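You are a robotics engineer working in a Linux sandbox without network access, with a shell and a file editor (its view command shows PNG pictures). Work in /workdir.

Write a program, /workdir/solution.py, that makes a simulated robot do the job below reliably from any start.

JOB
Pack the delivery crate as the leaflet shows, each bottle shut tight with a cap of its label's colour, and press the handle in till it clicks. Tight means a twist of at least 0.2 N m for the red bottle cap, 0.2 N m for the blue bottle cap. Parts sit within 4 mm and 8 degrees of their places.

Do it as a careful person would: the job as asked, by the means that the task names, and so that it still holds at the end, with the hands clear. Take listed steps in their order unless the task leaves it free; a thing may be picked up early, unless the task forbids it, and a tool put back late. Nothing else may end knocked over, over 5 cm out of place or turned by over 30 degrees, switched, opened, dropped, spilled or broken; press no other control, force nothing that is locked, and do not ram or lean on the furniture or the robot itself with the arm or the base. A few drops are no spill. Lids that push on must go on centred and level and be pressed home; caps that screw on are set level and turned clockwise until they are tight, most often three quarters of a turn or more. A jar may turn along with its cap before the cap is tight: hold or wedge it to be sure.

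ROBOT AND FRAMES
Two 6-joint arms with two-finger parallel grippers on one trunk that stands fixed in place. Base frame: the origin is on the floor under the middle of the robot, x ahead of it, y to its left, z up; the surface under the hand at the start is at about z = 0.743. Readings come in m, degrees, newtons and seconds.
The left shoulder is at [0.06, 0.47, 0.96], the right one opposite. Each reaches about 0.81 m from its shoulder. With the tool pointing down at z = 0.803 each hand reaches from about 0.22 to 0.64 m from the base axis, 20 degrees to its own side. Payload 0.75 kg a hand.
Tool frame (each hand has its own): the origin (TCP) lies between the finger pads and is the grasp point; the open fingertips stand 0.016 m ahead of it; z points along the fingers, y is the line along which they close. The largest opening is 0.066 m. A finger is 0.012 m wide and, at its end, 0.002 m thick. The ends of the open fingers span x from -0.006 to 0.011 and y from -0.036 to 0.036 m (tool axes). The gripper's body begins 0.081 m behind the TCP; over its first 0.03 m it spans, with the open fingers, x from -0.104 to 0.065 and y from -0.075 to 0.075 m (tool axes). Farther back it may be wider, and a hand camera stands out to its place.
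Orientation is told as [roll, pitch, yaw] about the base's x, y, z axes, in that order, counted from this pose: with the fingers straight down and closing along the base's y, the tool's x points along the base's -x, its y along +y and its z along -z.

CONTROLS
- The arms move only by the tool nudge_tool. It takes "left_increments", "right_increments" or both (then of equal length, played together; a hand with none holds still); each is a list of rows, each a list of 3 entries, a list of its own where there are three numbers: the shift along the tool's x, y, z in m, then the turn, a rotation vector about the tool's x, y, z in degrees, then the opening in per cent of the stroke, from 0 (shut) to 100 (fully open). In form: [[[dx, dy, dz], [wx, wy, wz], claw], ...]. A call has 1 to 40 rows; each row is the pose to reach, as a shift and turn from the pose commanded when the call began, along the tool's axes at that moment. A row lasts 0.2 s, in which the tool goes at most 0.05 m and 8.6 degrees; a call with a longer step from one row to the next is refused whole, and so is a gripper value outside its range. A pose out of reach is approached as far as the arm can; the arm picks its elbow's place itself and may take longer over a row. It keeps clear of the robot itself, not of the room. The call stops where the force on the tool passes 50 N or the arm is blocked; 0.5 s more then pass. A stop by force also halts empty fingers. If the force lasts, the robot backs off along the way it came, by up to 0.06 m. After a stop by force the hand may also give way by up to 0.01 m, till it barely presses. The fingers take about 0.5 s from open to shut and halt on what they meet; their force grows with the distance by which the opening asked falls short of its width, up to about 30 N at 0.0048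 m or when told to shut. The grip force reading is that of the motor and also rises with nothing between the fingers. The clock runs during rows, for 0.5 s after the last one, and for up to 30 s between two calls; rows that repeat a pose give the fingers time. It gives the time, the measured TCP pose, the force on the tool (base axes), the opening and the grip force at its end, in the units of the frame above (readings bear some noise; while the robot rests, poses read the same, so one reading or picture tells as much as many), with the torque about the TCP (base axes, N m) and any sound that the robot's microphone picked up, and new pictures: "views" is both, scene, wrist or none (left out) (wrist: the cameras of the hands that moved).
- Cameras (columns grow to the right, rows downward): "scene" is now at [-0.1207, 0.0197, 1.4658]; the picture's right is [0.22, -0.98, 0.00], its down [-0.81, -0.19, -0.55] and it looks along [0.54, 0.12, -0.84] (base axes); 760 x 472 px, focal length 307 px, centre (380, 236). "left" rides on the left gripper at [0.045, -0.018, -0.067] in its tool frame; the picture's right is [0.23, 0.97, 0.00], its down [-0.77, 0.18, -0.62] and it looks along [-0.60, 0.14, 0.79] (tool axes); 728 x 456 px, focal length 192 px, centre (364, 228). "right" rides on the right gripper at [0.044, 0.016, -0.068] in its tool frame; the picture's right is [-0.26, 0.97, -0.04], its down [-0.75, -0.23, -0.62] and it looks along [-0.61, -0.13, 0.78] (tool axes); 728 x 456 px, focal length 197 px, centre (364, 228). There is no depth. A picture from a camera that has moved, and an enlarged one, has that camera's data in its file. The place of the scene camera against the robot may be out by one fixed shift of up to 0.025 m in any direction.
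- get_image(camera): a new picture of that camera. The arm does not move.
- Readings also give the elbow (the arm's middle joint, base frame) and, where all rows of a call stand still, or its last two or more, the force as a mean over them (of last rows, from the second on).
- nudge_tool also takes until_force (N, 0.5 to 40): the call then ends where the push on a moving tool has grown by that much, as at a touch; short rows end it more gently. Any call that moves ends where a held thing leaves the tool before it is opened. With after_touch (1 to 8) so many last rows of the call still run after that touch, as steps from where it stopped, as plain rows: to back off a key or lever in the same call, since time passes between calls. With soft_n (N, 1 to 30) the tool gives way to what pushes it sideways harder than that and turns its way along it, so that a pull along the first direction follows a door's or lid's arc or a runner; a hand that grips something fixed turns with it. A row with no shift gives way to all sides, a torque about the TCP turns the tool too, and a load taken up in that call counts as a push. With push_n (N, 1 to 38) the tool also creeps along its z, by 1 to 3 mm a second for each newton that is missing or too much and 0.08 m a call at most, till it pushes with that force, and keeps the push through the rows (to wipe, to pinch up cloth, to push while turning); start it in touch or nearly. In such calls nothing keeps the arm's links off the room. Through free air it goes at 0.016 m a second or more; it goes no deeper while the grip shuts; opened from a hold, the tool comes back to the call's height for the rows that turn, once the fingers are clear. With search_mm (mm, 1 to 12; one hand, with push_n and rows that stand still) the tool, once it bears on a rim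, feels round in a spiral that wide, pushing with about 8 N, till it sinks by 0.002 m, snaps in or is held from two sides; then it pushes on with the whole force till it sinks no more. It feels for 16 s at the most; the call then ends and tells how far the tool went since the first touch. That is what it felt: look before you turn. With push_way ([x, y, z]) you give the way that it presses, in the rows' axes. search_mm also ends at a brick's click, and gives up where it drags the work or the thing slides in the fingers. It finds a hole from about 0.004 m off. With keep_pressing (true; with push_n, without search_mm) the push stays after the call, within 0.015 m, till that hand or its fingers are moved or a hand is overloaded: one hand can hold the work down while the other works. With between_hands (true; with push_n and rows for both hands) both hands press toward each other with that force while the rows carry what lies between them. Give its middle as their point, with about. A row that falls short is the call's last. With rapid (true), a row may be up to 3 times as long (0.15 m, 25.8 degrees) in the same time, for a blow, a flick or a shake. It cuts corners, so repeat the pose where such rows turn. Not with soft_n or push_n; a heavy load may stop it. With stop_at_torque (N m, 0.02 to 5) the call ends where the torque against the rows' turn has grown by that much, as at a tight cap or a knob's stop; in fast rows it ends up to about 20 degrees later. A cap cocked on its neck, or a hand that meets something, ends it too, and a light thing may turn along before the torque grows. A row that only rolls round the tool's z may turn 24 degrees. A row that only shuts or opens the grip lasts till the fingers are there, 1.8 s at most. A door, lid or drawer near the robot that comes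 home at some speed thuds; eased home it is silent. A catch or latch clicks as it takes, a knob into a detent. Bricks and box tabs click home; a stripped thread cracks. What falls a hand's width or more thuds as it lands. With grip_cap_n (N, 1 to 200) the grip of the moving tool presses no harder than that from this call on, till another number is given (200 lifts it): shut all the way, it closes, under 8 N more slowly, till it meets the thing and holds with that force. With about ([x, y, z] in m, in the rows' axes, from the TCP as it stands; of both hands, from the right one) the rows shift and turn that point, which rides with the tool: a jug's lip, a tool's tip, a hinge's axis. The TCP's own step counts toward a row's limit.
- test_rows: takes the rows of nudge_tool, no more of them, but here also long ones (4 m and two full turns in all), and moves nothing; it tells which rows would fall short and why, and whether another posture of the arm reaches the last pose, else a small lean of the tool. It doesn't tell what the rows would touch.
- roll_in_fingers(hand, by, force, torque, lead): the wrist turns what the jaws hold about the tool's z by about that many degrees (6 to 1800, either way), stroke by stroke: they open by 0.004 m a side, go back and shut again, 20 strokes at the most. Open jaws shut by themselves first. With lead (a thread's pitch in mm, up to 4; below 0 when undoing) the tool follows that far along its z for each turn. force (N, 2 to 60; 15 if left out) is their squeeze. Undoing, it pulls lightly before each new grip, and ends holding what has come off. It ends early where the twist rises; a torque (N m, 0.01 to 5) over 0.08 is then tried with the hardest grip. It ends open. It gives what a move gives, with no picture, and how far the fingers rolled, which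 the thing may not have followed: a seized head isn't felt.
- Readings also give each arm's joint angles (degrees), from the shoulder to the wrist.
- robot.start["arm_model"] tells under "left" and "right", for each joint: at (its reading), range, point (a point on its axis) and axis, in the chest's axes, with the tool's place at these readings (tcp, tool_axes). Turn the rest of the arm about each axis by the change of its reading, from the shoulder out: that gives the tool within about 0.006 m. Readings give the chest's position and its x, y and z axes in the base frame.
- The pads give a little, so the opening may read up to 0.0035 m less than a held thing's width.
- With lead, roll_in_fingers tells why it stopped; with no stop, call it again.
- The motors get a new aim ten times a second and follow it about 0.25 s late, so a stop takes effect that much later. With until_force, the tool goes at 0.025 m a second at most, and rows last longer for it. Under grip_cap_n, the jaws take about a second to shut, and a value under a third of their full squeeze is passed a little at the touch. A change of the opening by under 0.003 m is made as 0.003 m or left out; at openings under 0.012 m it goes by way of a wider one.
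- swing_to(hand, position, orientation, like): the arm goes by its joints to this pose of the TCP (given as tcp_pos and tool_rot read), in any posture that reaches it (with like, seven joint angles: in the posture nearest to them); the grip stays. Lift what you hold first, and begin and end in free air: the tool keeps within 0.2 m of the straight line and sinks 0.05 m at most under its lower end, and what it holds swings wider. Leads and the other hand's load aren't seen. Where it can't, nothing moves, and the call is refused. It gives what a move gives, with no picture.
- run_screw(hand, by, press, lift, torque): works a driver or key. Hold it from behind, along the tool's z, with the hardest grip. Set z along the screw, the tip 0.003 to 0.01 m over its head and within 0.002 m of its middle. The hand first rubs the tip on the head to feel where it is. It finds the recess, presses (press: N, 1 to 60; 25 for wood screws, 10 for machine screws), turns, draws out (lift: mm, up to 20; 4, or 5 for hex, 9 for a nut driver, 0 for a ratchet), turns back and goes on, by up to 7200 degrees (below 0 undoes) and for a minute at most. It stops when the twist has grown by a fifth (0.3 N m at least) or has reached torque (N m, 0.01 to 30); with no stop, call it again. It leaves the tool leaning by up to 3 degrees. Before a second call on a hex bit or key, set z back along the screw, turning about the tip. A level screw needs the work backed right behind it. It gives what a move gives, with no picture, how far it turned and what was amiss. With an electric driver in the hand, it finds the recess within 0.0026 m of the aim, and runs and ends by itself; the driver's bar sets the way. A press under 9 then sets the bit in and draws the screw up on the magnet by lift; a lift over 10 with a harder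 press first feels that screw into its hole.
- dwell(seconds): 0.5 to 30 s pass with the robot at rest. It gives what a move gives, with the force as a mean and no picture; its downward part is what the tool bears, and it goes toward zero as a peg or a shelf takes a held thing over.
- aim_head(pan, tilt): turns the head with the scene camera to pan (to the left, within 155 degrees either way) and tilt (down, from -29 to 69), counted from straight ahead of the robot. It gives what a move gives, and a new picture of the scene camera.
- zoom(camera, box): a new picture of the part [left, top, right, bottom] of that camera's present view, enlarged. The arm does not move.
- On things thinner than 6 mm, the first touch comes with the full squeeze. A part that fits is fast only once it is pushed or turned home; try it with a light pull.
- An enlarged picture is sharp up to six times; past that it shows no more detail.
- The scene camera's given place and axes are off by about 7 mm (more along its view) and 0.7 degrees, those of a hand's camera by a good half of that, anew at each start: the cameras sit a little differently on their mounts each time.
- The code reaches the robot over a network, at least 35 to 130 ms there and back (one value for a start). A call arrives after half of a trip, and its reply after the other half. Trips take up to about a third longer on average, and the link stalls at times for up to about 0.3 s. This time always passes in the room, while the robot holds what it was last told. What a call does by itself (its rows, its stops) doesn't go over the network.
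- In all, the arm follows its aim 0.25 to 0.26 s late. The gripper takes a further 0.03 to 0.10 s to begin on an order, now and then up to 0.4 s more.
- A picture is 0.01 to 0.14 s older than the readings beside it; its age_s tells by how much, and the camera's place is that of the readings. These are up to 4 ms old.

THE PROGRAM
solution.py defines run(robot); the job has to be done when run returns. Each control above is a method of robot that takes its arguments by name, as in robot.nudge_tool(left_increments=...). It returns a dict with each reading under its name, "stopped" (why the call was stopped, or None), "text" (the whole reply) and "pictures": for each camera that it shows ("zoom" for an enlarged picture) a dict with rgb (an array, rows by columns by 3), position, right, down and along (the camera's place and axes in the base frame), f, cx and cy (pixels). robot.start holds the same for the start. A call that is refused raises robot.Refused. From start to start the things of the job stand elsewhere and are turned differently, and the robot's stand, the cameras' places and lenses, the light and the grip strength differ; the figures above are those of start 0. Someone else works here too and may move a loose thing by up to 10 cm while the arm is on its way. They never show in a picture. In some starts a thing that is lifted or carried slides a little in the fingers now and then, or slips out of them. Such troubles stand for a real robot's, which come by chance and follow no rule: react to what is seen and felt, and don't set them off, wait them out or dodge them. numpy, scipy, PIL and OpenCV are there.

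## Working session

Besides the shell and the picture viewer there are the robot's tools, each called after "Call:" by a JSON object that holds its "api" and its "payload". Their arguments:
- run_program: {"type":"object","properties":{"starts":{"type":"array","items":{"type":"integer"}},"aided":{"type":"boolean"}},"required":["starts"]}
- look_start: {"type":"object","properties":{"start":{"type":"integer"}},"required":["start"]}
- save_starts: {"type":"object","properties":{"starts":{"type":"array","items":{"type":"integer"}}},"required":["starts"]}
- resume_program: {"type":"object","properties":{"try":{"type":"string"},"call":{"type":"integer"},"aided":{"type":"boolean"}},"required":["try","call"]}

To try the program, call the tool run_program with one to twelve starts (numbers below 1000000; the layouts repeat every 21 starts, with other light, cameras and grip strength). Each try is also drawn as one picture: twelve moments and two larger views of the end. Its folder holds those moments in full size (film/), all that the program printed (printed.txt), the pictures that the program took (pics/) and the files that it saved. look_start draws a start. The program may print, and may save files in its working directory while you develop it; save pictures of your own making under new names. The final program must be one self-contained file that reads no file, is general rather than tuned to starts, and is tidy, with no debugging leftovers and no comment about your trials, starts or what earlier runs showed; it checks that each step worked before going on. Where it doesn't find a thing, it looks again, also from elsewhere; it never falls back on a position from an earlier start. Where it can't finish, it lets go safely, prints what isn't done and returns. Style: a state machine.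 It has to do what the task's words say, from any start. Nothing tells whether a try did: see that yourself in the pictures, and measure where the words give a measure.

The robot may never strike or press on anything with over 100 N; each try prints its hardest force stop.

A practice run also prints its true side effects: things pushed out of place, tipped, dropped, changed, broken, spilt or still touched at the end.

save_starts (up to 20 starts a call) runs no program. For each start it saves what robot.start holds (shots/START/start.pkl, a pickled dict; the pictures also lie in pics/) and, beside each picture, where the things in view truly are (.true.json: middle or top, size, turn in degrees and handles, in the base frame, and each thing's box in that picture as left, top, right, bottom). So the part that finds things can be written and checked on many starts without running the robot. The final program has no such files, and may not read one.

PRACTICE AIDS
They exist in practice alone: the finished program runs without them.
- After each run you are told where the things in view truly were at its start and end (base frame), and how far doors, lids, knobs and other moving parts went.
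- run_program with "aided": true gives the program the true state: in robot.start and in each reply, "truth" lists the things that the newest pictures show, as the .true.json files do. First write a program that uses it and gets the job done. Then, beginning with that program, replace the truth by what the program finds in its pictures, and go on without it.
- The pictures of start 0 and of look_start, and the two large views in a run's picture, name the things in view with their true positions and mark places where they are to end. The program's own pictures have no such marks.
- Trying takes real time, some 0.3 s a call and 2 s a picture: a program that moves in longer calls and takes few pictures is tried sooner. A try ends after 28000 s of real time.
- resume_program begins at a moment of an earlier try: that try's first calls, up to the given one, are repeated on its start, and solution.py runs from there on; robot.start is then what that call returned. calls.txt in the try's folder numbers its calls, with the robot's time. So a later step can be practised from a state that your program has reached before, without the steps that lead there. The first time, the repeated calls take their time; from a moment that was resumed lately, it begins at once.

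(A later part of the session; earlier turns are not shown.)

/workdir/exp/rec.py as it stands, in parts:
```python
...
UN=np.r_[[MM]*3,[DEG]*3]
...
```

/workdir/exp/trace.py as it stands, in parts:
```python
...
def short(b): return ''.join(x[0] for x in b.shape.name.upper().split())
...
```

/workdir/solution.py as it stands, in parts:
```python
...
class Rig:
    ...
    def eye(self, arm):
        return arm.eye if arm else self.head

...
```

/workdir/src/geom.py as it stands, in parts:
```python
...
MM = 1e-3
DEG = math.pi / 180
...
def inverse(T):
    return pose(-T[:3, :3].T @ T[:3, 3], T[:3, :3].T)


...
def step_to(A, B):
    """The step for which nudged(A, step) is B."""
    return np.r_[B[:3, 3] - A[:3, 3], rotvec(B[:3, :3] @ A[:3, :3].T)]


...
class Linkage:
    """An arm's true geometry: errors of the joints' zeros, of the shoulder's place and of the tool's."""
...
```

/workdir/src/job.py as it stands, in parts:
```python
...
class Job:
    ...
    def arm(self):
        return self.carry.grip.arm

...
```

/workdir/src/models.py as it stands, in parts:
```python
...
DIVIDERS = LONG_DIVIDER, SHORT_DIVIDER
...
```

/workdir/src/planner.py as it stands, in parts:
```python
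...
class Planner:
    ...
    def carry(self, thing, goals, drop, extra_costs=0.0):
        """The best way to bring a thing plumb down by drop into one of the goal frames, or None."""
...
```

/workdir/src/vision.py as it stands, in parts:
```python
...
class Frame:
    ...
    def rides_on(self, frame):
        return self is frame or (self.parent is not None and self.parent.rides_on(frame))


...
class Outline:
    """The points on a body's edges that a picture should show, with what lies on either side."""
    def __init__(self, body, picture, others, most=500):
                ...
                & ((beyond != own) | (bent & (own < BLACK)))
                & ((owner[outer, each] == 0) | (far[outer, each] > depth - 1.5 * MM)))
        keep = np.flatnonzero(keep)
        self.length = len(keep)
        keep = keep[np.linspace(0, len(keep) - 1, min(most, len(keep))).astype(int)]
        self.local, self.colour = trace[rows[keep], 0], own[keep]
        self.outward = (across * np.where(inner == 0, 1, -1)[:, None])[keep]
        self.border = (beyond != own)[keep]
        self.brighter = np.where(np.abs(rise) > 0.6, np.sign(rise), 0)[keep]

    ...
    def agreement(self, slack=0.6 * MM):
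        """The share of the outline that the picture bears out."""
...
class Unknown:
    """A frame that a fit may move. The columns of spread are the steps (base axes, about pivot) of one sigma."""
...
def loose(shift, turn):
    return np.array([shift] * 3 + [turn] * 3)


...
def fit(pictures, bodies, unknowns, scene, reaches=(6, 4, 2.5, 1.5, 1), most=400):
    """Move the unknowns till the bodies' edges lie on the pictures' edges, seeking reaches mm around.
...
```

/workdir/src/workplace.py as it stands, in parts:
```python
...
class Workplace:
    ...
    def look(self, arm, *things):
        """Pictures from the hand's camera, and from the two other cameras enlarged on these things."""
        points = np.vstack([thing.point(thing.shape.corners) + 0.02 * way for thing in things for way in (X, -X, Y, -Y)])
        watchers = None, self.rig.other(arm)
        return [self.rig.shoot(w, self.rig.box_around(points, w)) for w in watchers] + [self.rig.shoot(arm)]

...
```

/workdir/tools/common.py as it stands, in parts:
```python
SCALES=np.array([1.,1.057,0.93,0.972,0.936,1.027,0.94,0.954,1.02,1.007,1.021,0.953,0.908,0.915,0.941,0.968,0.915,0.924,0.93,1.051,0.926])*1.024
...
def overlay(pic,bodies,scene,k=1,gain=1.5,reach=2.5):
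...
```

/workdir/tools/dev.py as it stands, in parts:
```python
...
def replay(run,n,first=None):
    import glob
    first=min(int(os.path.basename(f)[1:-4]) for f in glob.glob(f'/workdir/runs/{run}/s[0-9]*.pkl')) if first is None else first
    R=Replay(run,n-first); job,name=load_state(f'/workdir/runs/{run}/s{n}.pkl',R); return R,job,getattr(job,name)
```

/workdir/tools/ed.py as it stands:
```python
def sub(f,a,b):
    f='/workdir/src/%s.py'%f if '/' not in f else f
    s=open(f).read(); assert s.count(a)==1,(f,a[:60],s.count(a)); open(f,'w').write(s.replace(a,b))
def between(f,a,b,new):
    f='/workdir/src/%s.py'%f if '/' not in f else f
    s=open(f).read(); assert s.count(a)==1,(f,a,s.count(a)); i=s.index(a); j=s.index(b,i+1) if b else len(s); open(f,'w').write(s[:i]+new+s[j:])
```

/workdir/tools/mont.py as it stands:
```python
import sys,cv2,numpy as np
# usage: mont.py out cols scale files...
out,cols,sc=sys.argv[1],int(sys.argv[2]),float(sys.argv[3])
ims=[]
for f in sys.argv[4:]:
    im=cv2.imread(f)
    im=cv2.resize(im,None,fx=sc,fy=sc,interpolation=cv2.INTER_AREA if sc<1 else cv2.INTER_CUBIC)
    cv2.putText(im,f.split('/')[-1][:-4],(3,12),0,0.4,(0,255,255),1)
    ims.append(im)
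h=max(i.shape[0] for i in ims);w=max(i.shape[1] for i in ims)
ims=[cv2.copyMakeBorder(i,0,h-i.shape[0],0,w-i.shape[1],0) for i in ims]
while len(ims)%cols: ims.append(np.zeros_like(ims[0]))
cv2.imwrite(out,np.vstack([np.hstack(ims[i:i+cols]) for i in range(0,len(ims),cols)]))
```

```bash
cd /workdir && tail -60 runs/016_start3/trace.txt; ls runs/016_start3 | tr '\n' ' '; tail -25 runs/016_start15/trace.txt; cat tools/rp.py tools/dev.py tools/common.py
```

```text
306 PLAN
306 APPROACH left RB cost 1.2 open 66 tilt 30 30 (-48, 30.8, 10)
307 move err [0.1 2.0 -2.0 0.3 0.3 0.2] F [-5 5 0] w 66.0 
311 fit 0.76 trim [0.2 -0.6 -0.1] 
311 GRASP
312 move err [-1.7 -0.2 -1.5 0.2 -0.1 -0.3] F [-6 5 0] w 66.0 
313 jaws 0 -> 26.5 
314 move err [-1.8 2.8 -6.1 0.7 0.3 0] F [1 0 -6] w 26.4 
318 fit 0.78 RB[0 0 -1.1 0.6 0.1 0.1] trim [-0.3 -0.7 -0.6] 
318 BRING
320 move off [4.8 1.4 64.2 0.5 -0.3 0.1] F [0 -1 -2] w 26.2 
320 INSERT
324 fit 0.69 RB[-0.3 -0.3 0.7 -0.5 0.1 0] trim [0.2 0.1 0.1] off [5.5 1.1 64.1 0.2 -0.3 -0.2]
325 move off [4.1 1.1 56.4 0.1 -0.4 0.1] F [-3 3 -4] w 26.2 
326 move off [0.3 1.2 44.5 0.2 0.1 0] F [3 -3 -1] w 26.2 
330 fit 0.71 RB[0.5 1.1 -0.4 0.6 -0.5 -0.1] trim [-0.1 0.1 0] off [1.0 2.6 43.5 0.9 -0.4 -0.1]
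331 move off [0 1.3 0.1 0 0.1 0.2] F [0 0 0] w 26.2 
332 move off [-0.8 -0.7 -0.4 -0.3 0.2 -0.2] F [-2 -1 11] w 26.2 
336 fit 0.62 RB[-0.5 0.7 0.5 -0.2 0.4 0] trim [0.4 0.2 -0.3] off [-1.0 0.6 0.3 -0.4 0.5 -0.2]
336 RELEASE
338 jaws 38.2 -> 38.2 
343 fit 0.58 RB[1.8 0.4 -0.2 0 0 0.6] trim [0.4 0.1 -0.1] off [0.8 1.0 0.1 0 0 0.4]
343 PLAN
343 APPROACH right RB cost 2.5 open 54 tilt 50 50 (-48, -30.8, 10)
344 move err [-2.4 0.6 -0.3 0.1 0.4 0.3] F [2 0 1] w 38.2 
345 move err [-2.0 0.3 -0.2 0 0.1 0.2] F [-3 -3 1] w 54.0 
349 fit 0.80 trim [0.6 -0.4 -1.7] 
349 GRASP
350 move err [-0.3 -2.4 -0.6 0.1 0.2 -0.2] F [-4 -2 0] w 54.0 
351 jaws 0 -> 27.1 
352 move err [-1.0 0.2 -4.7 0 0.5 0] F [1 1 -6] w 26.5 
356 fit 0.82 RB[-1.7 -1.5 0.1 -0.9 0.9 0] trim [0.6 -0.2 -1.7] 
356 BRING
357 move off [4.6 4.2 56.7 0.8 0 0.4] F [3 5 0] w 26.4 
357 INSERT
361 fit 0.57 RB[4.7 6.4 0 4.0 -3.1 -0.3] trim [-0.2 -0.3 -1.7] off [10.3 10.5 57.2 4.9 -3.6 0.1]
362 move off [0.7 3.0 57.7 0.3 0 0] F [4 10 -3] w 26.4 
363 move off [3.5 3.7 43.2 0.6 -0.1 0.4] F [-4 -5 -2] w 26.5 
367 fit 0.52 RB[-0.8 1.1 0.3 0.7 0.4 -0.1] trim [-0.2 -0.3 -1.7] off [2.5 4.9 41.4 1.4 0.2 0.1]
368 move off [2.0 -0.5 2.3 0.1 -0.4 -0.2] F [-1 0 3] w 26.2 
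369 move off [2.1 -3.3 2.2 -0.7 -0.4 0] F [0 2 8] w 26.1 
373 fit 0.61 RB[1.0 7.7 -1.9 3.0 -0.5 -0.4] trim [0.2 -1.9 -2.0] off [0.8 5.5 0 2.5 -0.5 -0.3]
373 RELEASE
375 jaws 38.0 -> 38.0 
380 fit 0.56 RB[-1.0 0.5 5.0 0 0 -4.1] C[-0.1 -0.7 -0.1] trim [0.2 -2.2 -0.2] off [-0.2 6.0 5.0 0 0 -4.4]
380 PLAN
380 APPROACH left BC cost 1.5 open 66 tilt 10 10 (0, 0, 127)
383 move err [-2.9 -2.1 1.1 0 0 0.1] F [-3 1 -1] w 66.0 
387 fit 0.93 trim [0.3 -0.9 1.0] 
387 GRASP
389 jaws 0 -> 34.1 
394 fit 0.99 BC[-0.8 0.3 -1.8 0.8 0.5 0.2] trim [0.5 -0.5 0.4] 
394 BRING
396 move off [0.4 0 21.2 0.1 0 0.3] F [-1 0 0] w 34.1 
396 INSERT
400 fit 0.92 BC[0.3 -0.4 -0.2 -1.0 -0.7 0.1] BB[4.2 6.1 -0.3] trim [-1.3 0.5 0.4] off [-4.0 3.0 20.8 -1.1 -0.8 0.6]
401 move off [-1.4 -0.5 16.9 0.1 -0.1 0] F [7 -4 0] w 34.1 
402 move off [-2.2 1.9 9.0 0.7 0.5 -0.2] F [1 -2 11] w 34.1 
406 fit 0.84 BC[0.1 0 0 0.3 -1.9 0.1] BB[0.3 1.0 -0.5] trim [-1.2 0.4 0.3] off [-3.0 2.2 9.4 1.3 -1.4 0.3]
406 SETBACK blocked
a100.jpg a105.jpg a111.jpg a117.jpg a124.jpg a129.jpg a136.jpg a142.jpg a148.jpg a154.jpg a161.jpg a166.jpg a173.jpg a178.jpg a184.jpg a190.jpg a197.jpg a202.jpg a209.jpg a215.jpg a221.jpg a227.jpg a234.jpg a239.jpg a246.jpg a251.jpg a257.jpg a263.jpg a270.jpg a275.jpg a282.jpg a287.jpg a293.jpg a299.jpg a306.jpg a311.jpg a318.jpg a324.jpg a330.jpg a336.jpg a343.jpg a349.jpg a356.jpg a361.jpg a367.jpg a373.jpg a380.jpg a387.jpg a394.jpg a400.jpg a406.jpg a57.jpg a64.jpg a69.jpg a75.jpg a81.jpg a88.jpg a93.jpg calls.txt film film.png log.pkl pics printed.txt s0.pkl s100.pkl s101.pkl s117.pkl s124.pkl s129.pkl s136.pkl s138.pkl s154.pkl s161.pkl s166.pkl s173.pkl s174.pkl s190.pkl s197.pkl s202.pkl s209.pkl s211.pkl s227.pkl s234.pkl s239.pkl s246.pkl s247.pkl s263.pkl s270.pkl s275.pkl s282.pkl s283.pkl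 s299.pkl s306.pkl s311.pkl s318.pkl s320.pkl s336.pkl s343.pkl s349.pkl s356.pkl s357.pkl s373.pkl s380.pkl s387.pkl s394.pkl s396.pkl s406.pkl s52.pkl s57.pkl s64.pkl s65.pkl s81.pkl s88.pkl s93.pkl solution.py trace.txt 86 fit 0.86 LD[1.3 0 -1.8 0 -2.4 0] trim [0.6 0 -0.7] off [0.6 4.1 61.7 0 -2.4 -0.3]
87 move off [-0.9 0.7 57.5 0.1 0 -0.2] F [4 3 0] w 4.7 
88 move off [0.2 0 43.8 0 -0.2 -0.1] F [1 1 2] w 4.7 
92 fit 0.89 trim [0.5 -0.3 -0.9] off [-0.1 0.1 43.5 -0.2 -0.3 0]
93 move off [0.9 0.4 0 0 -0.1 0] F [0 0 1] w 4.7 
94 move off [-0.4 0.3 -0.1 0 0.1 0] F [-3 -4 8] w 4.7 
98 fit 0.96 LD[0.1 0 0.7 0 0.4 0] trim [0.6 0 -0.9] off [-0.2 0 0.2 0.2 0.3 0]
98 RELEASE
100 jaws 16.7 -> 16.8 
105 fit 0.95 trim [0.5 0 -0.7] off [-0.3 0.5 -0.2 0 0 -0.1]
105 PLAN
105 APPROACH left SD cost 4.0 open 14 tilt 20 20 (-17, 0, 10)
107 move err [-1.2 1.6 -0.5 0.5 0.1 -0.1] F [-1 3 -1] w 13.8 
111 fit 0.92 trim [0.5 -0.4 -1.3] 
111 GRASP
113 jaws 0 -> 4.7 
118 fit 0.88 SD[0.8 -0.2 0.6 -0.6 -0.5 0.3] trim [0.8 0.2 -1.2] 
118 BRING
119 move off [0.3 1.3 66.4 0 -0.2 0.3] F [1 -1 2] w 4.7 
119 INSERT
123 fit 0.62 SD[1.3 0 -4.0 0 -2.0 0] trim [-0.3 2.1 -0.9] off [2.5 2.1 62.4 -1.2 -1.9 0.1]
124 move off [-2.0 -1.0 57.1 -0.1 0.3 -0.1] F [-5 5 0] w 4.7 
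125 move off [1.2 -0.8 52.4 0 -0.4 -0.2] F [-3 1 10] w 4.7 
129 fit 0.59 SD[0.6 0 -2.8 0 -0.9 0] C[-0.3 1.4 0] trim [0.3 4.1 -1.5] off [-0.1 0.7 50.1 -0.6 -1.4 -0.6]
129 SETBACK blocked
# replay states of a run offline: rp.py run n1 n2 ...   (prints the trace of that one state each)
from dev import *
os.chdir('/workdir/tmp'); keep=Workplace.sight,Arm.follow,Arm.set_jaws,Workplace.look
for n in map(int,sys.argv[2:]):
    Workplace.sight,Arm.follow,Arm.set_jaws,Workplace.look=keep
    R,job,state=replay(sys.argv[1],n); instrument(R,job,out=None)
    try: state()
    except (Setback,Diverged) as e: print('stop',e)
import sys,pickle,os,time,json
sys.path.insert(0,'/workdir/tools')
for _m in open('/workdir/src/ORDER').read().split():
    exec(compile(open(f'/workdir/src/{_m}.py').read(),f'src/{_m}.py','exec'))
np.set_printoptions(suppress=True,linewidth=200,precision=2)
exec(open('/workdir/tools/common.py').read())
exec(open('/workdir/exp/rec.py').read())
def read_log(run):
    f=open(f'/workdir/runs/{run}/log.pkl','rb'); L=[]
    while True:
        try: L.append(pickle.load(f))
        except (EOFError,pickle.UnpicklingError): return L
def fat(r):
    r=dict(r)
    if r.get('pictures'): r['pictures']={k:{**v,'rgb':cv2.imdecode(v['rgb'],1)} for k,v in r['pictures'].items()}
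    return r
class Diverged(BaseException): pass
class Replay:
    class Refused(Exception): pass
    def __init__(s,run,n=0): s.L=read_log(run); s.n=n; s.start=s.last=fat(s.L[0][2]); s.truth=s.start.get('truth'); s.t0=time.time()
    def __getattr__(s,n):
        def f(**k):
            s.n+=1
            if s.n>=len(s.L) or s.L[s.n][0]!=n: raise Diverged((s.n,n))
            r=fat(s.L[s.n][2])
            if 'refused' in r: raise s.Refused(r['refused'])
            if r.get('truth'): s.truth=r['truth']
            if 'time' in r: s.last=r
            return r
        return f
exec(open('/workdir/exp/trace.py').read())
def replay(run,n,first=None):
    import glob
    first=min(int(os.path.basename(f)[1:-4]) for f in glob.glob(f'/workdir/runs/{run}/s[0-9]*.pkl')) if first is None else first
    R=Replay(run,n-first); job,name=load_state(f'/workdir/runs/{run}/s{n}.pkl',R); return R,job,getattr(job,name)
SCALES=np.array([1.,1.057,0.93,0.972,0.936,1.027,0.94,0.954,1.02,1.007,1.021,0.953,0.908,0.915,0.941,0.968,0.915,0.924,0.93,1.051,0.926])*1.024
TRUE_SHAPES={'long divider':LONG_DIVIDER,'short divider':SHORT_DIVIDER,'ice pack':ICE_PACK,'black coffee bottle':BOTTLE[RED],'milk coffee bottle':BOTTLE[BLUE],'red bottle cap':CAP[RED],'blue bottle cap':CAP[BLUE],'carrying handle':HANDLE,'delivery crate':CRATE,'slotted stand':STAND}
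def true_bodies(things,s):
    out=[]
    for t in things:
        if t['name'] not in TRUE_SHAPES: continue
        sh=TRUE_SHAPES[t['name']]; yaw=t['yaw']*DEG+(math.pi/2 if sh is ICE_PACK else 0)
        R=rot(Z*yaw)
        if sh is HANDLE and t['tilt']>45: R=R@rot(X*math.pi/2)
        p=np.array(t['centre'])-R@sh.middle*s
        if sh is not HANDLE: p[2]=t['foot_top_z'][0]+0.0003
        out.append(Body(sh,pose(p,R),scale=s)); out[-1].centre=t['centre']
    return out
def overlay(pic,bodies,scene,k=1,gain=1.5,reach=2.5):
    im=cv2.resize(np.clip(pic.rgb*gain*100/pic.level,0,255).astype(np.uint8)[...,::-1],None,fx=k,fy=k,interpolation=cv2.INTER_CUBIC)
    for b in bodies:
        o=Outline(b,pic,scene,2000)
        if not len(o.local): continue
        px=pic.project(b.point(o.local))[0]; off,sure=o.match(reach)
        for p,f,s,bd in zip(px,off,sure,o.border):
            c=((0,255,0) if bd else (255,255,0)) if s>0.2 and abs(f)<1.5 else (255,0,255)
            q=np.round((p+0.5)*k-0.5).astype(int)
            im[q[1]:q[1]+1+(k>1),q[0]:q[0]+1+(k>1)]=c
    return im
def sheet(ims,cols,name,sc=1):
    ims=[cv2.resize(i,None,fx=sc,fy=sc,interpolation=cv2.INTER_AREA) for i in ims]
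    h=max(i.shape[0] for i in ims);w=max(i.shape[1] for i in ims)
    ims=[cv2.copyMakeBorder(i,0,h-i.shape[0],0,w-i.shape[1],0) for i in ims]
    while len(ims)%cols: ims.append(np.zeros_like(ims[0]))
    cv2.imwrite(name,np.vstack([np.hstack(ims[i:i+cols]) for i in range(0,len(ims),cols)]))
SH={'left':np.array([.06,.47,.96]),'right':np.array([.06,-.47,.96])}
def load(s,run='007'):
    L=pickle.load(open(f'runs/{run}_start{s}/log.pkl','rb')); T={}
    for _,_,r in L:
        for t in r.get('truth') or []:
            if not any(k[0]==t['name'] and norm(np.subtract(k[1],t['centre']))<.01 for k in T): T[(t['name'],tuple(t['centre']))]=t
    return L,list(T.values())
```

View /workdir/start0/pics/000_scene.png

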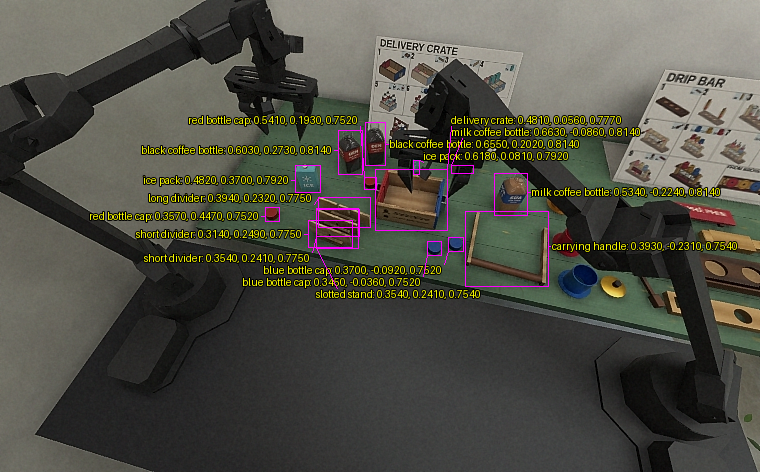

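```bash
cd /workdir && export OMP_NUM_THREADS=1 OPENBLAS_NUM_THREADS=1 && cd tools && python3 rp.py 016_start15 111 119 && cd ../tmp && ls -t a*.jpg | head -3 && python3 ../tools/mont.py e1.png 1 0.9 $(ls -t a*.jpg | head -2)
```

```text
113 jaws 0 -> 4.7 
118 fit 0.88 SD[1.0 -0.1 0.2 -0.5 -0.3 0.3] trim [1.0 0.1 -1.5] 
123 fit 0.64 SD[0.3 0 -0.6 0 0.8 0] trim [0.5 -1.2 -0.9] off [1.4 -0.1 65.7 -0.2 0.1 0.4]
124 move off [-2.9 -3.2 60.4 0.9 2.4 0.2] F [-5 5 0] w 4.7 
125 move off [0.3 -3.0 55.7 1.0 1.7 0.1] F [-3 1 10] w 4.7 
129 fit 0.63 C[-0.3 1.5 -0.1] trim [1.0 -2.0 -1.1] off [-1.3 -3.6 56.5 1.1 1.7 0.3]
stop blocked
a129.jpg
a123.jpg
a118.jpg
```

View /workdir/tmp/e1.png

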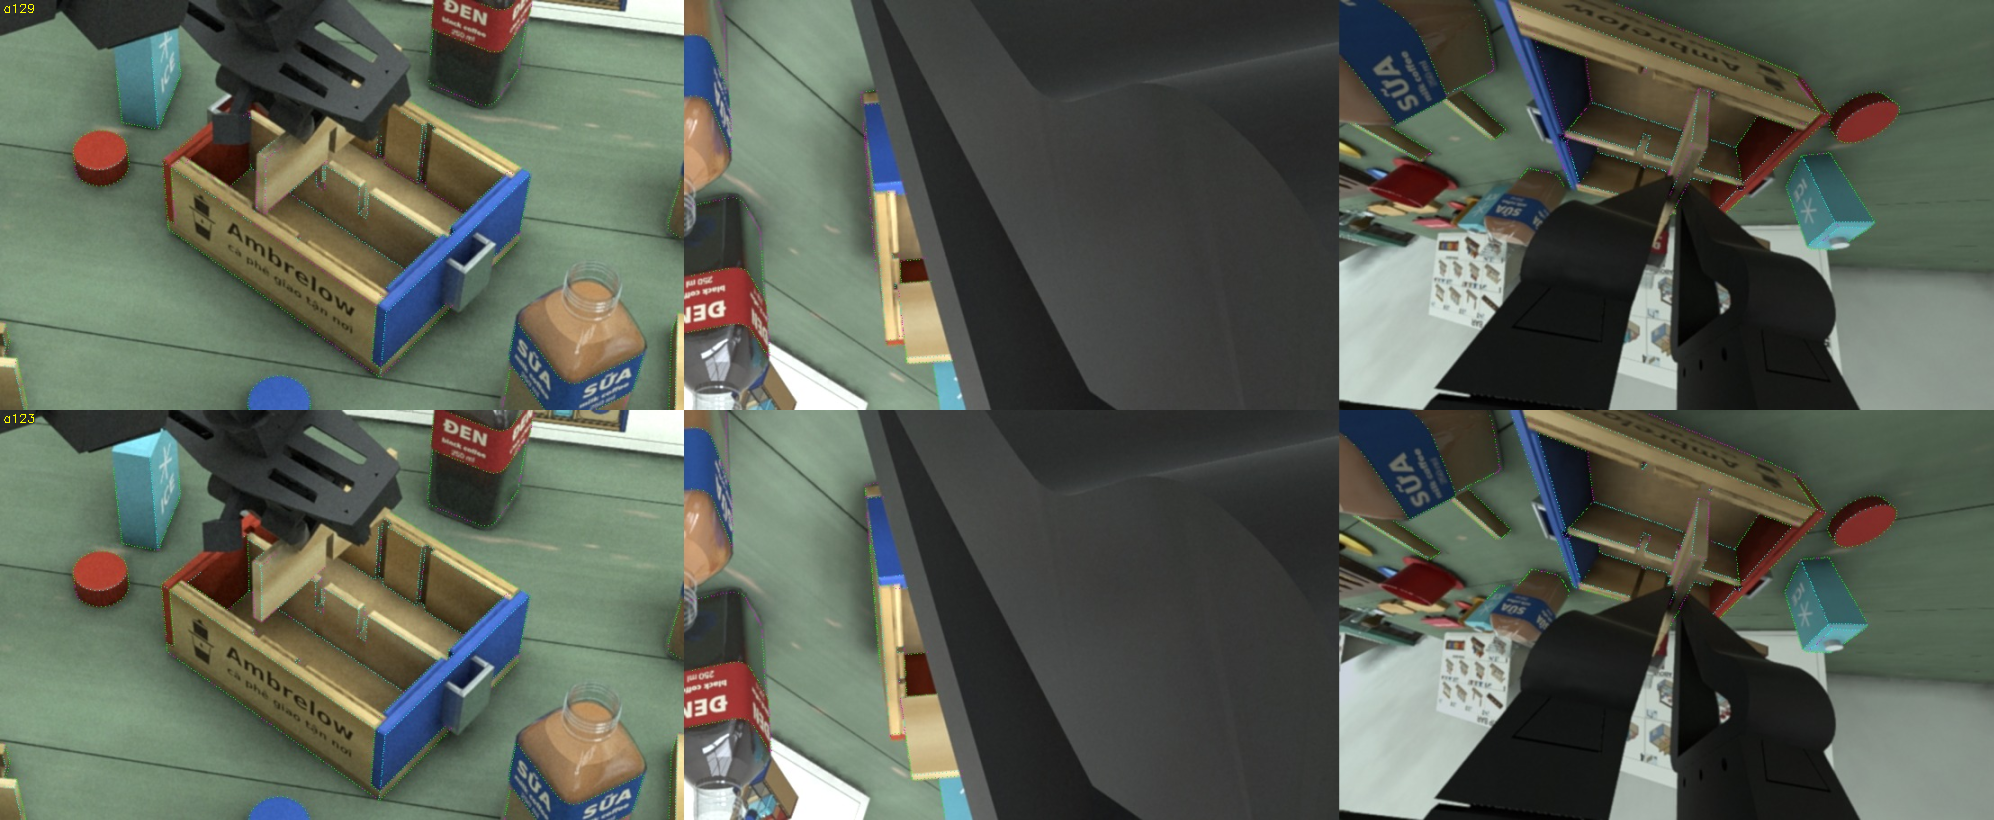

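```bash
cd /workdir/tmp && python3 -c "
import cv2,numpy as np
o=[]
for n in (118,123):
    a=cv2.imread(f'a{n}.jpg')
    o.append(np.hstack([cv2.resize(a[60:280,230:470] if n>118 else a[120:340,230:470],None,fx=3,fy=3,interpolation=cv2.INTER_CUBIC),cv2.resize(a[50:270,1750:1990],None,fx=3,fy=3,interpolation=cv2.INTER_CUBIC)]))
cv2.imwrite('e2.png',np.vstack(o))"
```

```text
(no output)
```

View /workdir/tmp/e2.png

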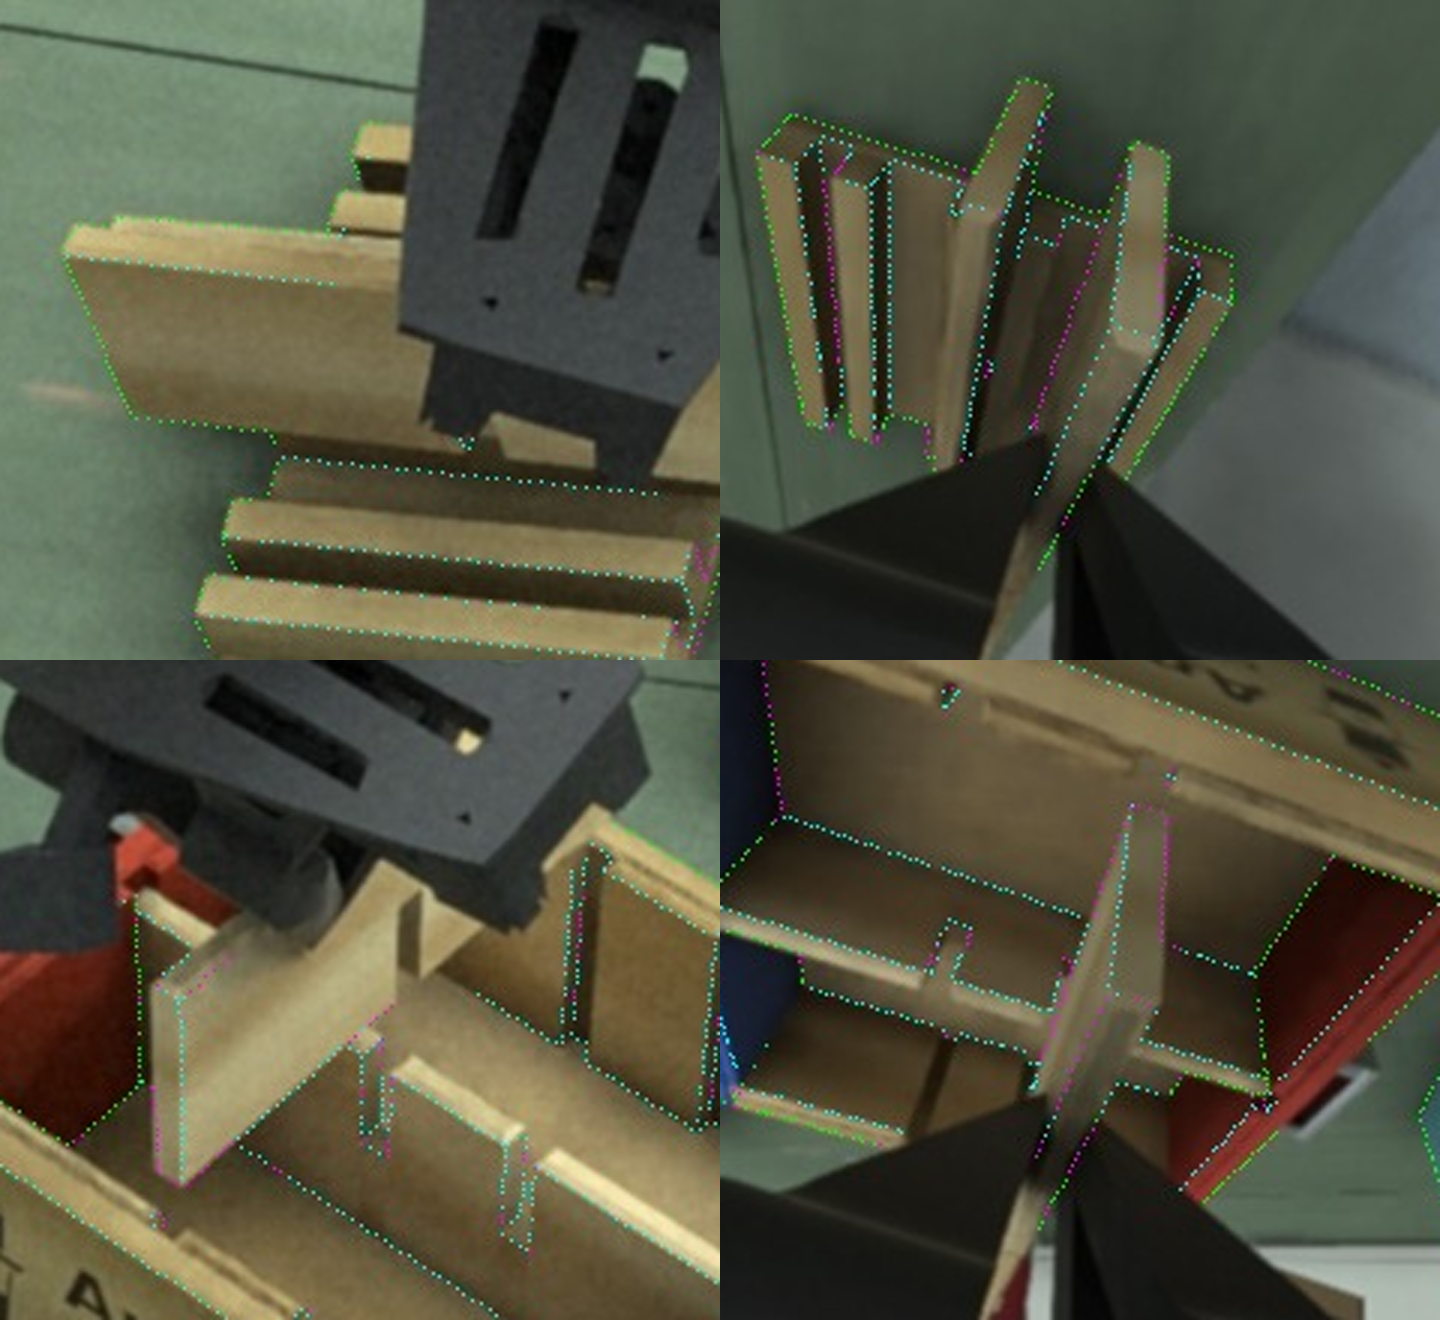

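```bash
cd /workdir/tmp && python3 -c "
import cv2,numpy as np
a=cv2.imread('a129.jpg')
cv2.imwrite('e3.png',np.hstack([cv2.resize(a[100:300,200:500],None,fx=3,fy=3,interpolation=cv2.INTER_CUBIC),cv2.resize(a[0:300,1630:2130],None,fx=2,fy=2,interpolation=cv2.INTER_CUBIC)]))"
```

```text
(no output)
```

View /workdir/tmp/e3.png

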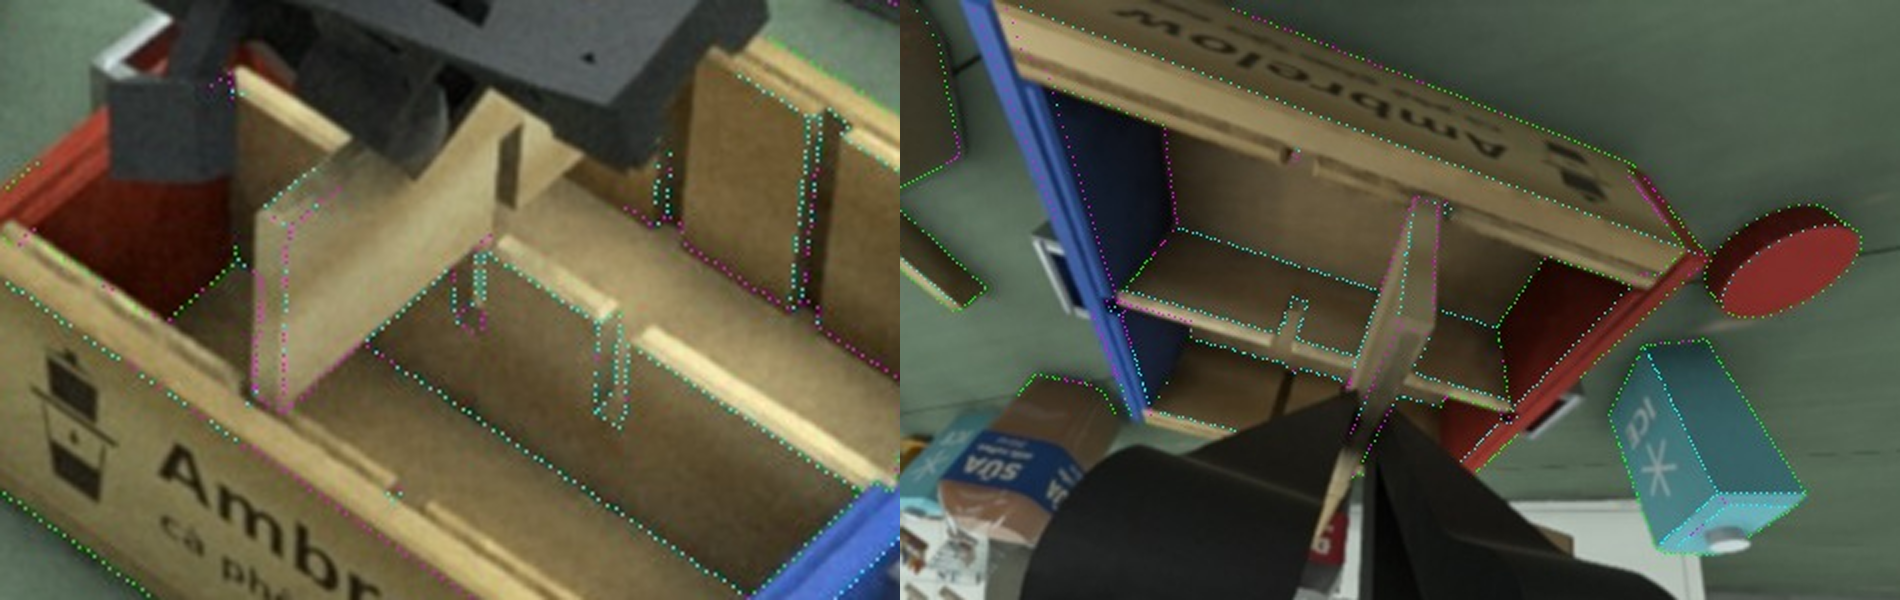

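```bash
cd /workdir && ls runs/006_start0/p | tr '\n' ' '; cat exp/e2.py | head -40; cat tools/t9.py | head -60
```

```text
0l.png 0r.png 0s.png 12z.png 13z.png 16z.png 17z.png 19l.png 21l.png 23l.png 24z.png 25z.png 26z.png 28l.png 29z.png 31l.png 33l.png 34z.png 36l.png 38l.png 39z.png 40z.png 42l.png 44l.png 45z.png 47l.png 48z.png 4z.png 50l.png 51z.png 53l.png 55r.png 56z.png 57z.png 59r.png 5z.png 60z.png 62r.png 64r.png 65z.png 67r.png 68z.png 8z.png 9z.png def main(R):
    sc=R.start['pictures']['scene']
    R.swing('right',pose([0.30,-0.45,1.08],tool_axes(0)))
    h='left'
    P=np.array([0.27,0.2,1.17]); d=unit(P-sc['position']); y=unit(np.cross(Z,d)); z=np.cross(-d,y)
    base=np.c_[-d,y,z]
    for a,claw in ((0,100),(90,100),(180,100),(180,0)):
        T=pose(P,base@rot(Z*a*DEG))
        try:
            R.swing(h,T); R.go(h,T,claw=claw,hold=2); R.show(h,'grip%d'%a)
            zoom_at(R,'scene',sc,apply(R.T(h),[0,0,-0.08]),2.3)
            zoom_at(R,'scene',sc,apply(R.T(h),[0,0,-0.025]),5.5)
        except R.Refused as e: print(e)
    def view(h,P,head,tilt,zs=(),claw=100):
        T=pose(P,tool_axes(head*DEG,tilt*DEG))
        try:
            R.swing(h,T); r=R.go(h,T,claw=claw,hold=2,views='wrist'); R.show(h)
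            for Q,k in zs: zoom_at(R,h,r['pictures'][h],Q,k)
        except R.Refused as e: print(e)
    view(h,[0.40,0.15,0.98],-40,0)
    view(h,[0.50,0.10,0.92],0,0)
    view(h,[0.49,0.08,0.90],-45,15,[([0.481,0.15,0.81],4),([0.545,0.056,0.80],4),([0.481,-0.04,0.80],5)])
    view(h,[0.48,0.21,0.87],-90,0,[([0.481,0.155,0.79],3)])
    view(h,[0.40,0.21,0.95],-40,0)
    view(h,[0.34,0.08,0.86],0,0,[([0.42,0.056,0.81],3)])
    view(h,[0.30,0.25,0.95],0,0)
    view(h,[0.28,0.255,0.84],-12,0,[([0.314,0.249,0.78],2),([0.394,0.232,0.79],3)])
    view(h,[0.38,0.36,0.90],-102,0)
    view(h,[0.38,0.36,0.82],-102,0,[([0.36,0.28,0.76],2)])
    view(h,[0.40,0.40,0.90],0,0,[([0.482,0.37,0.82],3)])
    view(h,[0.52,0.31,0.93],-25,20,[([0.603,0.273,0.86],3)])
    view(h,[0.28,0.58,1.08],0,0)
    h='right'
    view(h,[0.36,-0.25,0.90],0,0,[([0.47,-0.14,0.755],5),([0.32,-0.13,0.755],3)])
    view(h,[0.43,-0.27,0.85],13,40,[([0.534,-0.224,0.86],3)])
    view(h,[0.33,-0.16,0.90],60,0)
    view(h,[0.35,-0.11,0.81],60,0,[([0.37,-0.092,0.755],4)])
    view(h,[0.42,-0.10,0.88],60,0,[([0.481,-0.04,0.79],4)],claw=50)
from bundle import *
P=dict(cL=87,cW=70,cH=66,cf=6,cLi=80,cWi=63,lx=77,ly=60,lz=59,lz2=61,g=3.7,g1=13.4,g2=20.8,
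 dL=78.9,dt=3,dH=48,dHt=50,dtt=1,dS=61.9,s1=13.4,s2=20.8,sz=25,ss=3.7,ssz=25,
 tx=40,ty=52,tz=6,ti=4,to=12,tH=20,
 ix=26.7,iy=12.7,iz=86,ixt=24,iyt=10,izt=89,
 bs=26.5,br=5,ls=27,l0=57,l1=93,b0=1,
 kd=35.5,kh=16.7,kdt=35.5, hi=88,ho=96,hw=10,hl=174.5,h0=0,hz=163,hd=18)
def make(P):
    globals().update(P)
    solids = [Solid(box(2*cL, 2*cW, (0, cf)), WOOD)]
    for s, colour in ((-1, RED), (1, BLUE)):
        solids += [Solid(box(2*cLi, (cWi * s, cW * s), (cf, cH)), WOOD), Solid(box((cLi * s, cL * s), 2*cW, (cf, cH)), colour),
                   Solid(box((97 * s, 101 * s), 29, (8, 56)), OPAQUE)]
        for t in (-1, 1):
            solids += [Solid(box((lx * s, cLi * s), (g * t, cWi * t), (cf, lz))+plate((cLi*s,cLi*s),(g*t,cWi*t),lz2), colour),
                       Solid(box((g2 * t, lx * t), (ly * s, cWi * s), (cf, lz))+plate((g2*t,lx*t),(cWi*s,cWi*s),lz2), WOOD),
                       Solid(box((87 * s, 97 * s), (11 * t, 14.5 * t), (8, 56)), OPAQUE)]
        solids.append(Solid(box(2*g1, (ly * s, cWi * s), (cf, lz))+plate(2*g1,(cWi*s,cWi*s),lz2), WOOD))
    o={'crate':Shape("crate", solids)}
    top=lambda x,z: Solid(box(x,2*dt,(z,dH))+plate(x,2*dtt,dHt),WOOD)
    o['long divider']=Shape("long divider", [Solid(box(2*dL, 2*dt, (0, sz)), WOOD), top(2*s1,sz)]+[top((s2*s,dL*s),sz) for s in (-1, 1)])
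    o['short divider']=Shape("short divider", [top(2*dS,ssz)]+ [Solid(box((ss * s, dS * s), 2*dt, (0, ssz)), WOOD) for s in (-1, 1)])
    o['stand']=Shape("stand", [Solid(box(2*tx, 2*ty, (0, tz)), WOOD)]+ [Solid(box(2*tx, (y + ti * s, y + to * s), (tz, tH)), WOOD) for y in (-40, 0, 40) for s in (-1, 1)])
    o['ice pack']=Shape("ice pack", [Solid(box(2*ix, 2*iy, (0, iz))+plate(2*ixt,2*iyt,izt), CYAN), Solid(ring(12, 89, 12) + ring(12, 96, 12), OPAQUE)])
    body=lambda z0,z1,h: rounded_square(2*h,br,z0)+rounded_square(2*h,br,z1)
    for n,label,drink in (('red',RED,BLACK),('blue',BLUE,WOOD)):
        o[n+' bottle']=Shape(n+' bottle',[Solid(body(b0,l0,bs),drink),Solid(body(l0,l1,ls),label),Solid(body(l1, 98,bs) + ring(49, 110) + ring(31, 120), drink, traced=False)])
        o[n+' cap']=Shape(n+' cap',[Solid(ring(kd,0)+ring(kdt,kh),label)])
    o['handle']=Shape('handle',[Solid(box((hi * s, ho * s), 2*hw, (h0, hl)), WOOD) for s in (-1, 1)]+[Solid([(x, y, hz + z) for x in (-hi, hi) for y, z, _ in ring(hd, 0, 24)],BROWN)])
    return o
def step(a):
    s,P,reach=a; Linkage.SPREAD[6:12]=8*MM
    L,B,pics,U=setup(s); S=derivs(make,P); U[2].spread=.002
    for b in B: b.shape=S[b.shape.name]
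    fit(pics,B,U,B,(4,2,1),150)
    return reduced(pics,B,U,B,len(P),reach)
if __name__=='__main__':
  if os.path.exists('tmp/shape.pkl'): P.update(pickle.load(open('tmp/shape.pkl','rb')))
  for reach in map(float,sys.argv[2:]):
    R=Pool(2).map(step,[(s,P,reach) for s in eval(sys.argv[1])])
    N=sum(r[0] for r in R)+np.eye(len(P))*1; d=np.linalg.solve(N,sum(r[1] for r in R))
    for k,v in zip(P,d): P[k]+=float(np.clip(v*1.3,-2,2))
    print(' '.join('%s %.2f'%(k,np.average(*np.array(sum([r[2].get(k,[]) for r in R],[])).T[:1],weights=np.array(sum([r[2].get(k,[]) for r in R],[]))[:,1])) for k in R[0][2]),'maxstep',abs(d).max().round(2))
  print(' '.join('%s=%.1f'%(k,v) for k,v in P.items())); pickle.dump(P,open('tmp/shape.pkl','wb'))
```

```bash
cd /workdir && python3 tools/mont.py tmp/e4.png 2 1 runs/006_start0/p/{23l,24z,25z,34z}.png
```

```text
(no output)
```

View /workdir/tmp/e4.png

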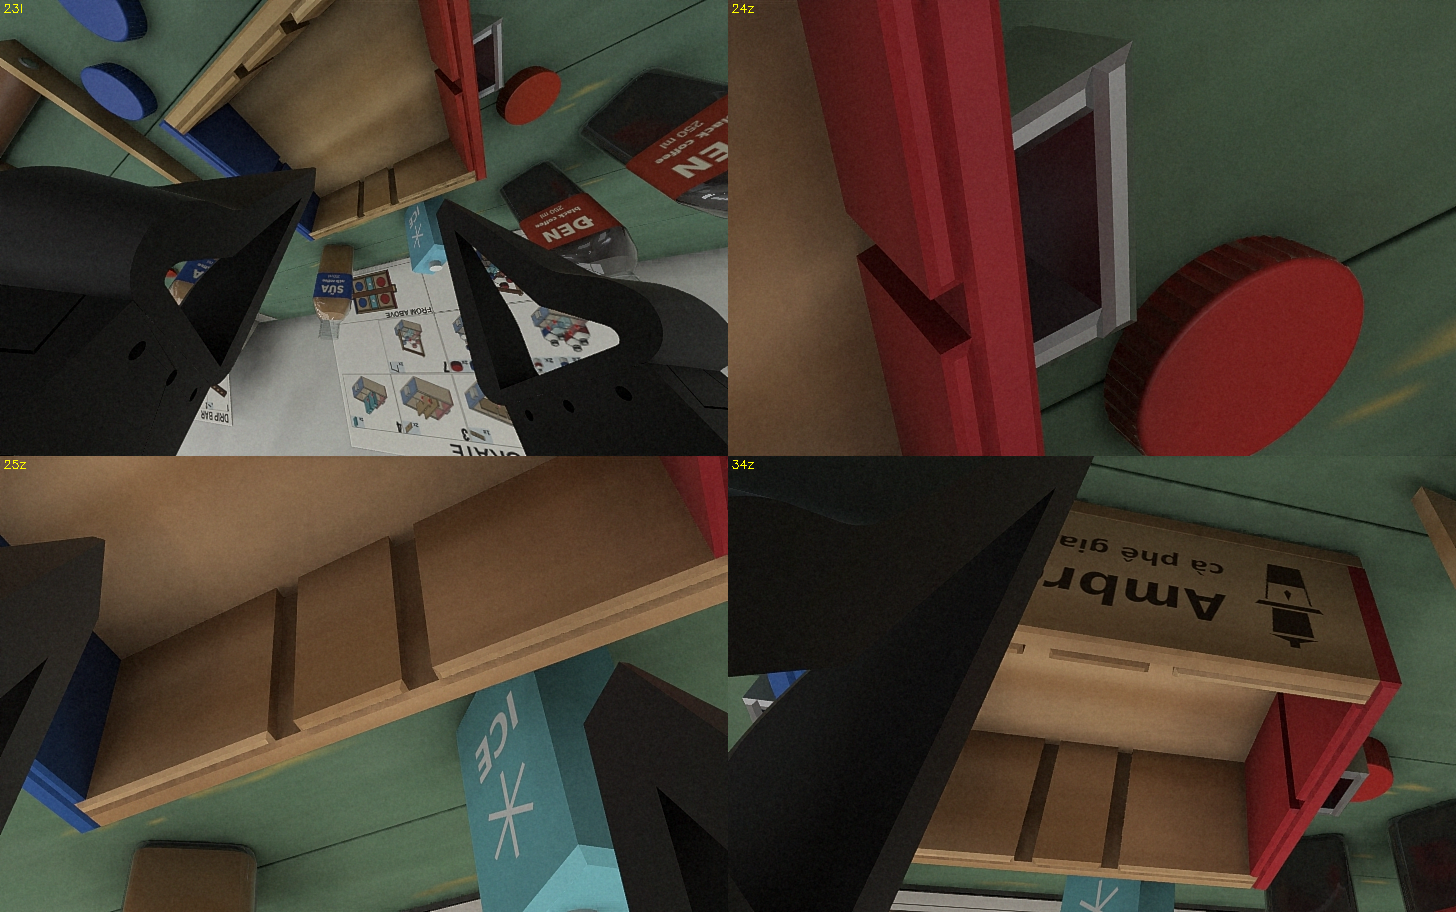

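```bash
cd /workdir && export OMP_NUM_THREADS=1 OPENBLAS_NUM_THREADS=1 && PYTHONPATH=tools python3 - <<'E'
from ed import *
sub('src/vision.py','''        self.brighter = np.where(np.abs(rise) > 0.6, np.sign(rise), 0)[keep]''','''        self.brighter = (1 * (rise > 0.6) - ((rise < -0.6) & (far[outer, each] < depth + 8 * MM)))[keep]''')
E
cat > tools/t31.py <<'E'
from dev import *
os.chdir('/workdir/tmp')
R,job,state=replay(sys.argv[1],int(sys.argv[2])); w=job.place; arm=job.arm; t=job.carry.thing
print(arm.linkage.errors/Linkage.SPREAD, w.crate.scale, SCALES[int(sys.argv[1].split('start')[1])%21])
P=w.look(arm,t,w.crate)
def rep():
    for p in P: print('  ',[(short(b),o.length,round(o.agreement(),2)) for b in w.things if (o:=Outline(b,p,w.things,300)).length>30])
rep()
around=[o for o in w.things if o is not t and o.rides_on(w.table) and o.shape not in DIVIDERS]
for bodies in ([w.crate],around,[b for b in around if b is not w.crate]):
  for sp in ((1.2,.25),(5,2)):
    h=P[2].eye.parent; T0=h.T
    fit(P[2:],bodies,[Unknown(h,loose(sp[0]*MM,sp[1]*DEG))],w.things,(4,2,1,1),200); print(len(bodies),sp,step_to(np.eye(4),inverse(T0)@h.T)/UN); P_=P; P=P[2:]; rep(); P=P_
    if len(bodies)==1 and sp[0]==5: cv2.imwrite('e5.png',overlay(P[2],w.things,w.things,2))
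    h.T=T0
E
cd tools && python3 t31.py 016_start15 119
```

```text
[ 0.2  -0.51  0.15 -0.91 -0.44  0.66  0.   -0.27 -0.09 -0.62 -0.65  0.18  1.04  1.    0.04] 0.9864578340999448 0.991232
   [('C', 873, 0.95), ('IP', 121, 0.99), ('BB', 130, 0.94), ('RB', 168, 0.88), ('RC', 69, 0.9), ('H', 72, 1.0), ('LD', 181, 0.9), ('SD', 82, 0.1), ('SD', 54, 1.0)]
   [('C', 260, 0.82), ('BB', 87, 0.54), ('RB', 139, 0.64), ('SD', 76, 0.38)]
   [('C', 558, 0.59), ('IP', 201, 0.23), ('BB', 108, 0.37), ('BB', 39, 0.51), ('RC', 67, 0.32), ('H', 170, 0.13), ('LD', 171, 0.87), ('SD', 116, 0.83)]
1 (1.2, 0.25) [-0.55 -1.42  0.6   0.11 -0.05 -0.1 ]
   [('C', 567, 0.84), ('IP', 210, 0.97), ('BB', 106, 0.88), ('BB', 37, 0.78), ('RC', 68, 1.0), ('H', 175, 0.8), ('LD', 170, 0.95), ('SD', 116, 0.83)]
1 (5, 2) [-0.51 -1.46  0.65  0.11 -0.07 -0.14]
   [('C', 566, 0.83), ('IP', 211, 0.97), ('BB', 103, 0.82), ('BB', 39, 0.79), ('RC', 68, 1.0), ('H', 177, 0.8), ('LD', 168, 0.95), ('SD', 116, 0.83)]
13 (1.2, 0.25) [-0.45 -1.36  0.26  0.21 -0.23 -0.18]
   [('C', 565, 0.84), ('IP', 212, 0.96), ('BB', 105, 0.9), ('BB', 36, 0.86), ('RC', 68, 1.0), ('H', 177, 0.97), ('LD', 169, 0.94), ('SD', 116, 0.83)]
13 (5, 2) [-0.35 -1.47  0.22  0.19 -0.29 -0.17]
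   [('C', 564, 0.86), ('IP', 211, 0.96), ('BB', 104, 0.94), ('BB', 36, 0.83), ('RC', 69, 1.0), ('H', 176, 0.96), ('LD', 169, 0.95), ('SD', 116, 0.83)]
12 (1.2, 0.25) [-0.44 -1.49  0.2   0.19 -0.24 -0.18]
   [('C', 562, 0.84), ('IP', 210, 0.96), ('BB', 105, 0.92), ('BB', 36, 0.83), ('RC', 69, 1.0), ('H', 177, 0.96), ('LD', 170, 0.95), ('SD', 116, 0.83)]
12 (5, 2) [ 0.   -1.89  0.07  0.09 -0.46 -0.15]
   [('C', 565, 0.85), ('IP', 208, 0.95), ('BB', 102, 0.92), ('BB', 34, 0.88), ('RC', 69, 1.0), ('H', 172, 0.96), ('LD', 173, 0.96), ('SD', 116, 0.83)]
```

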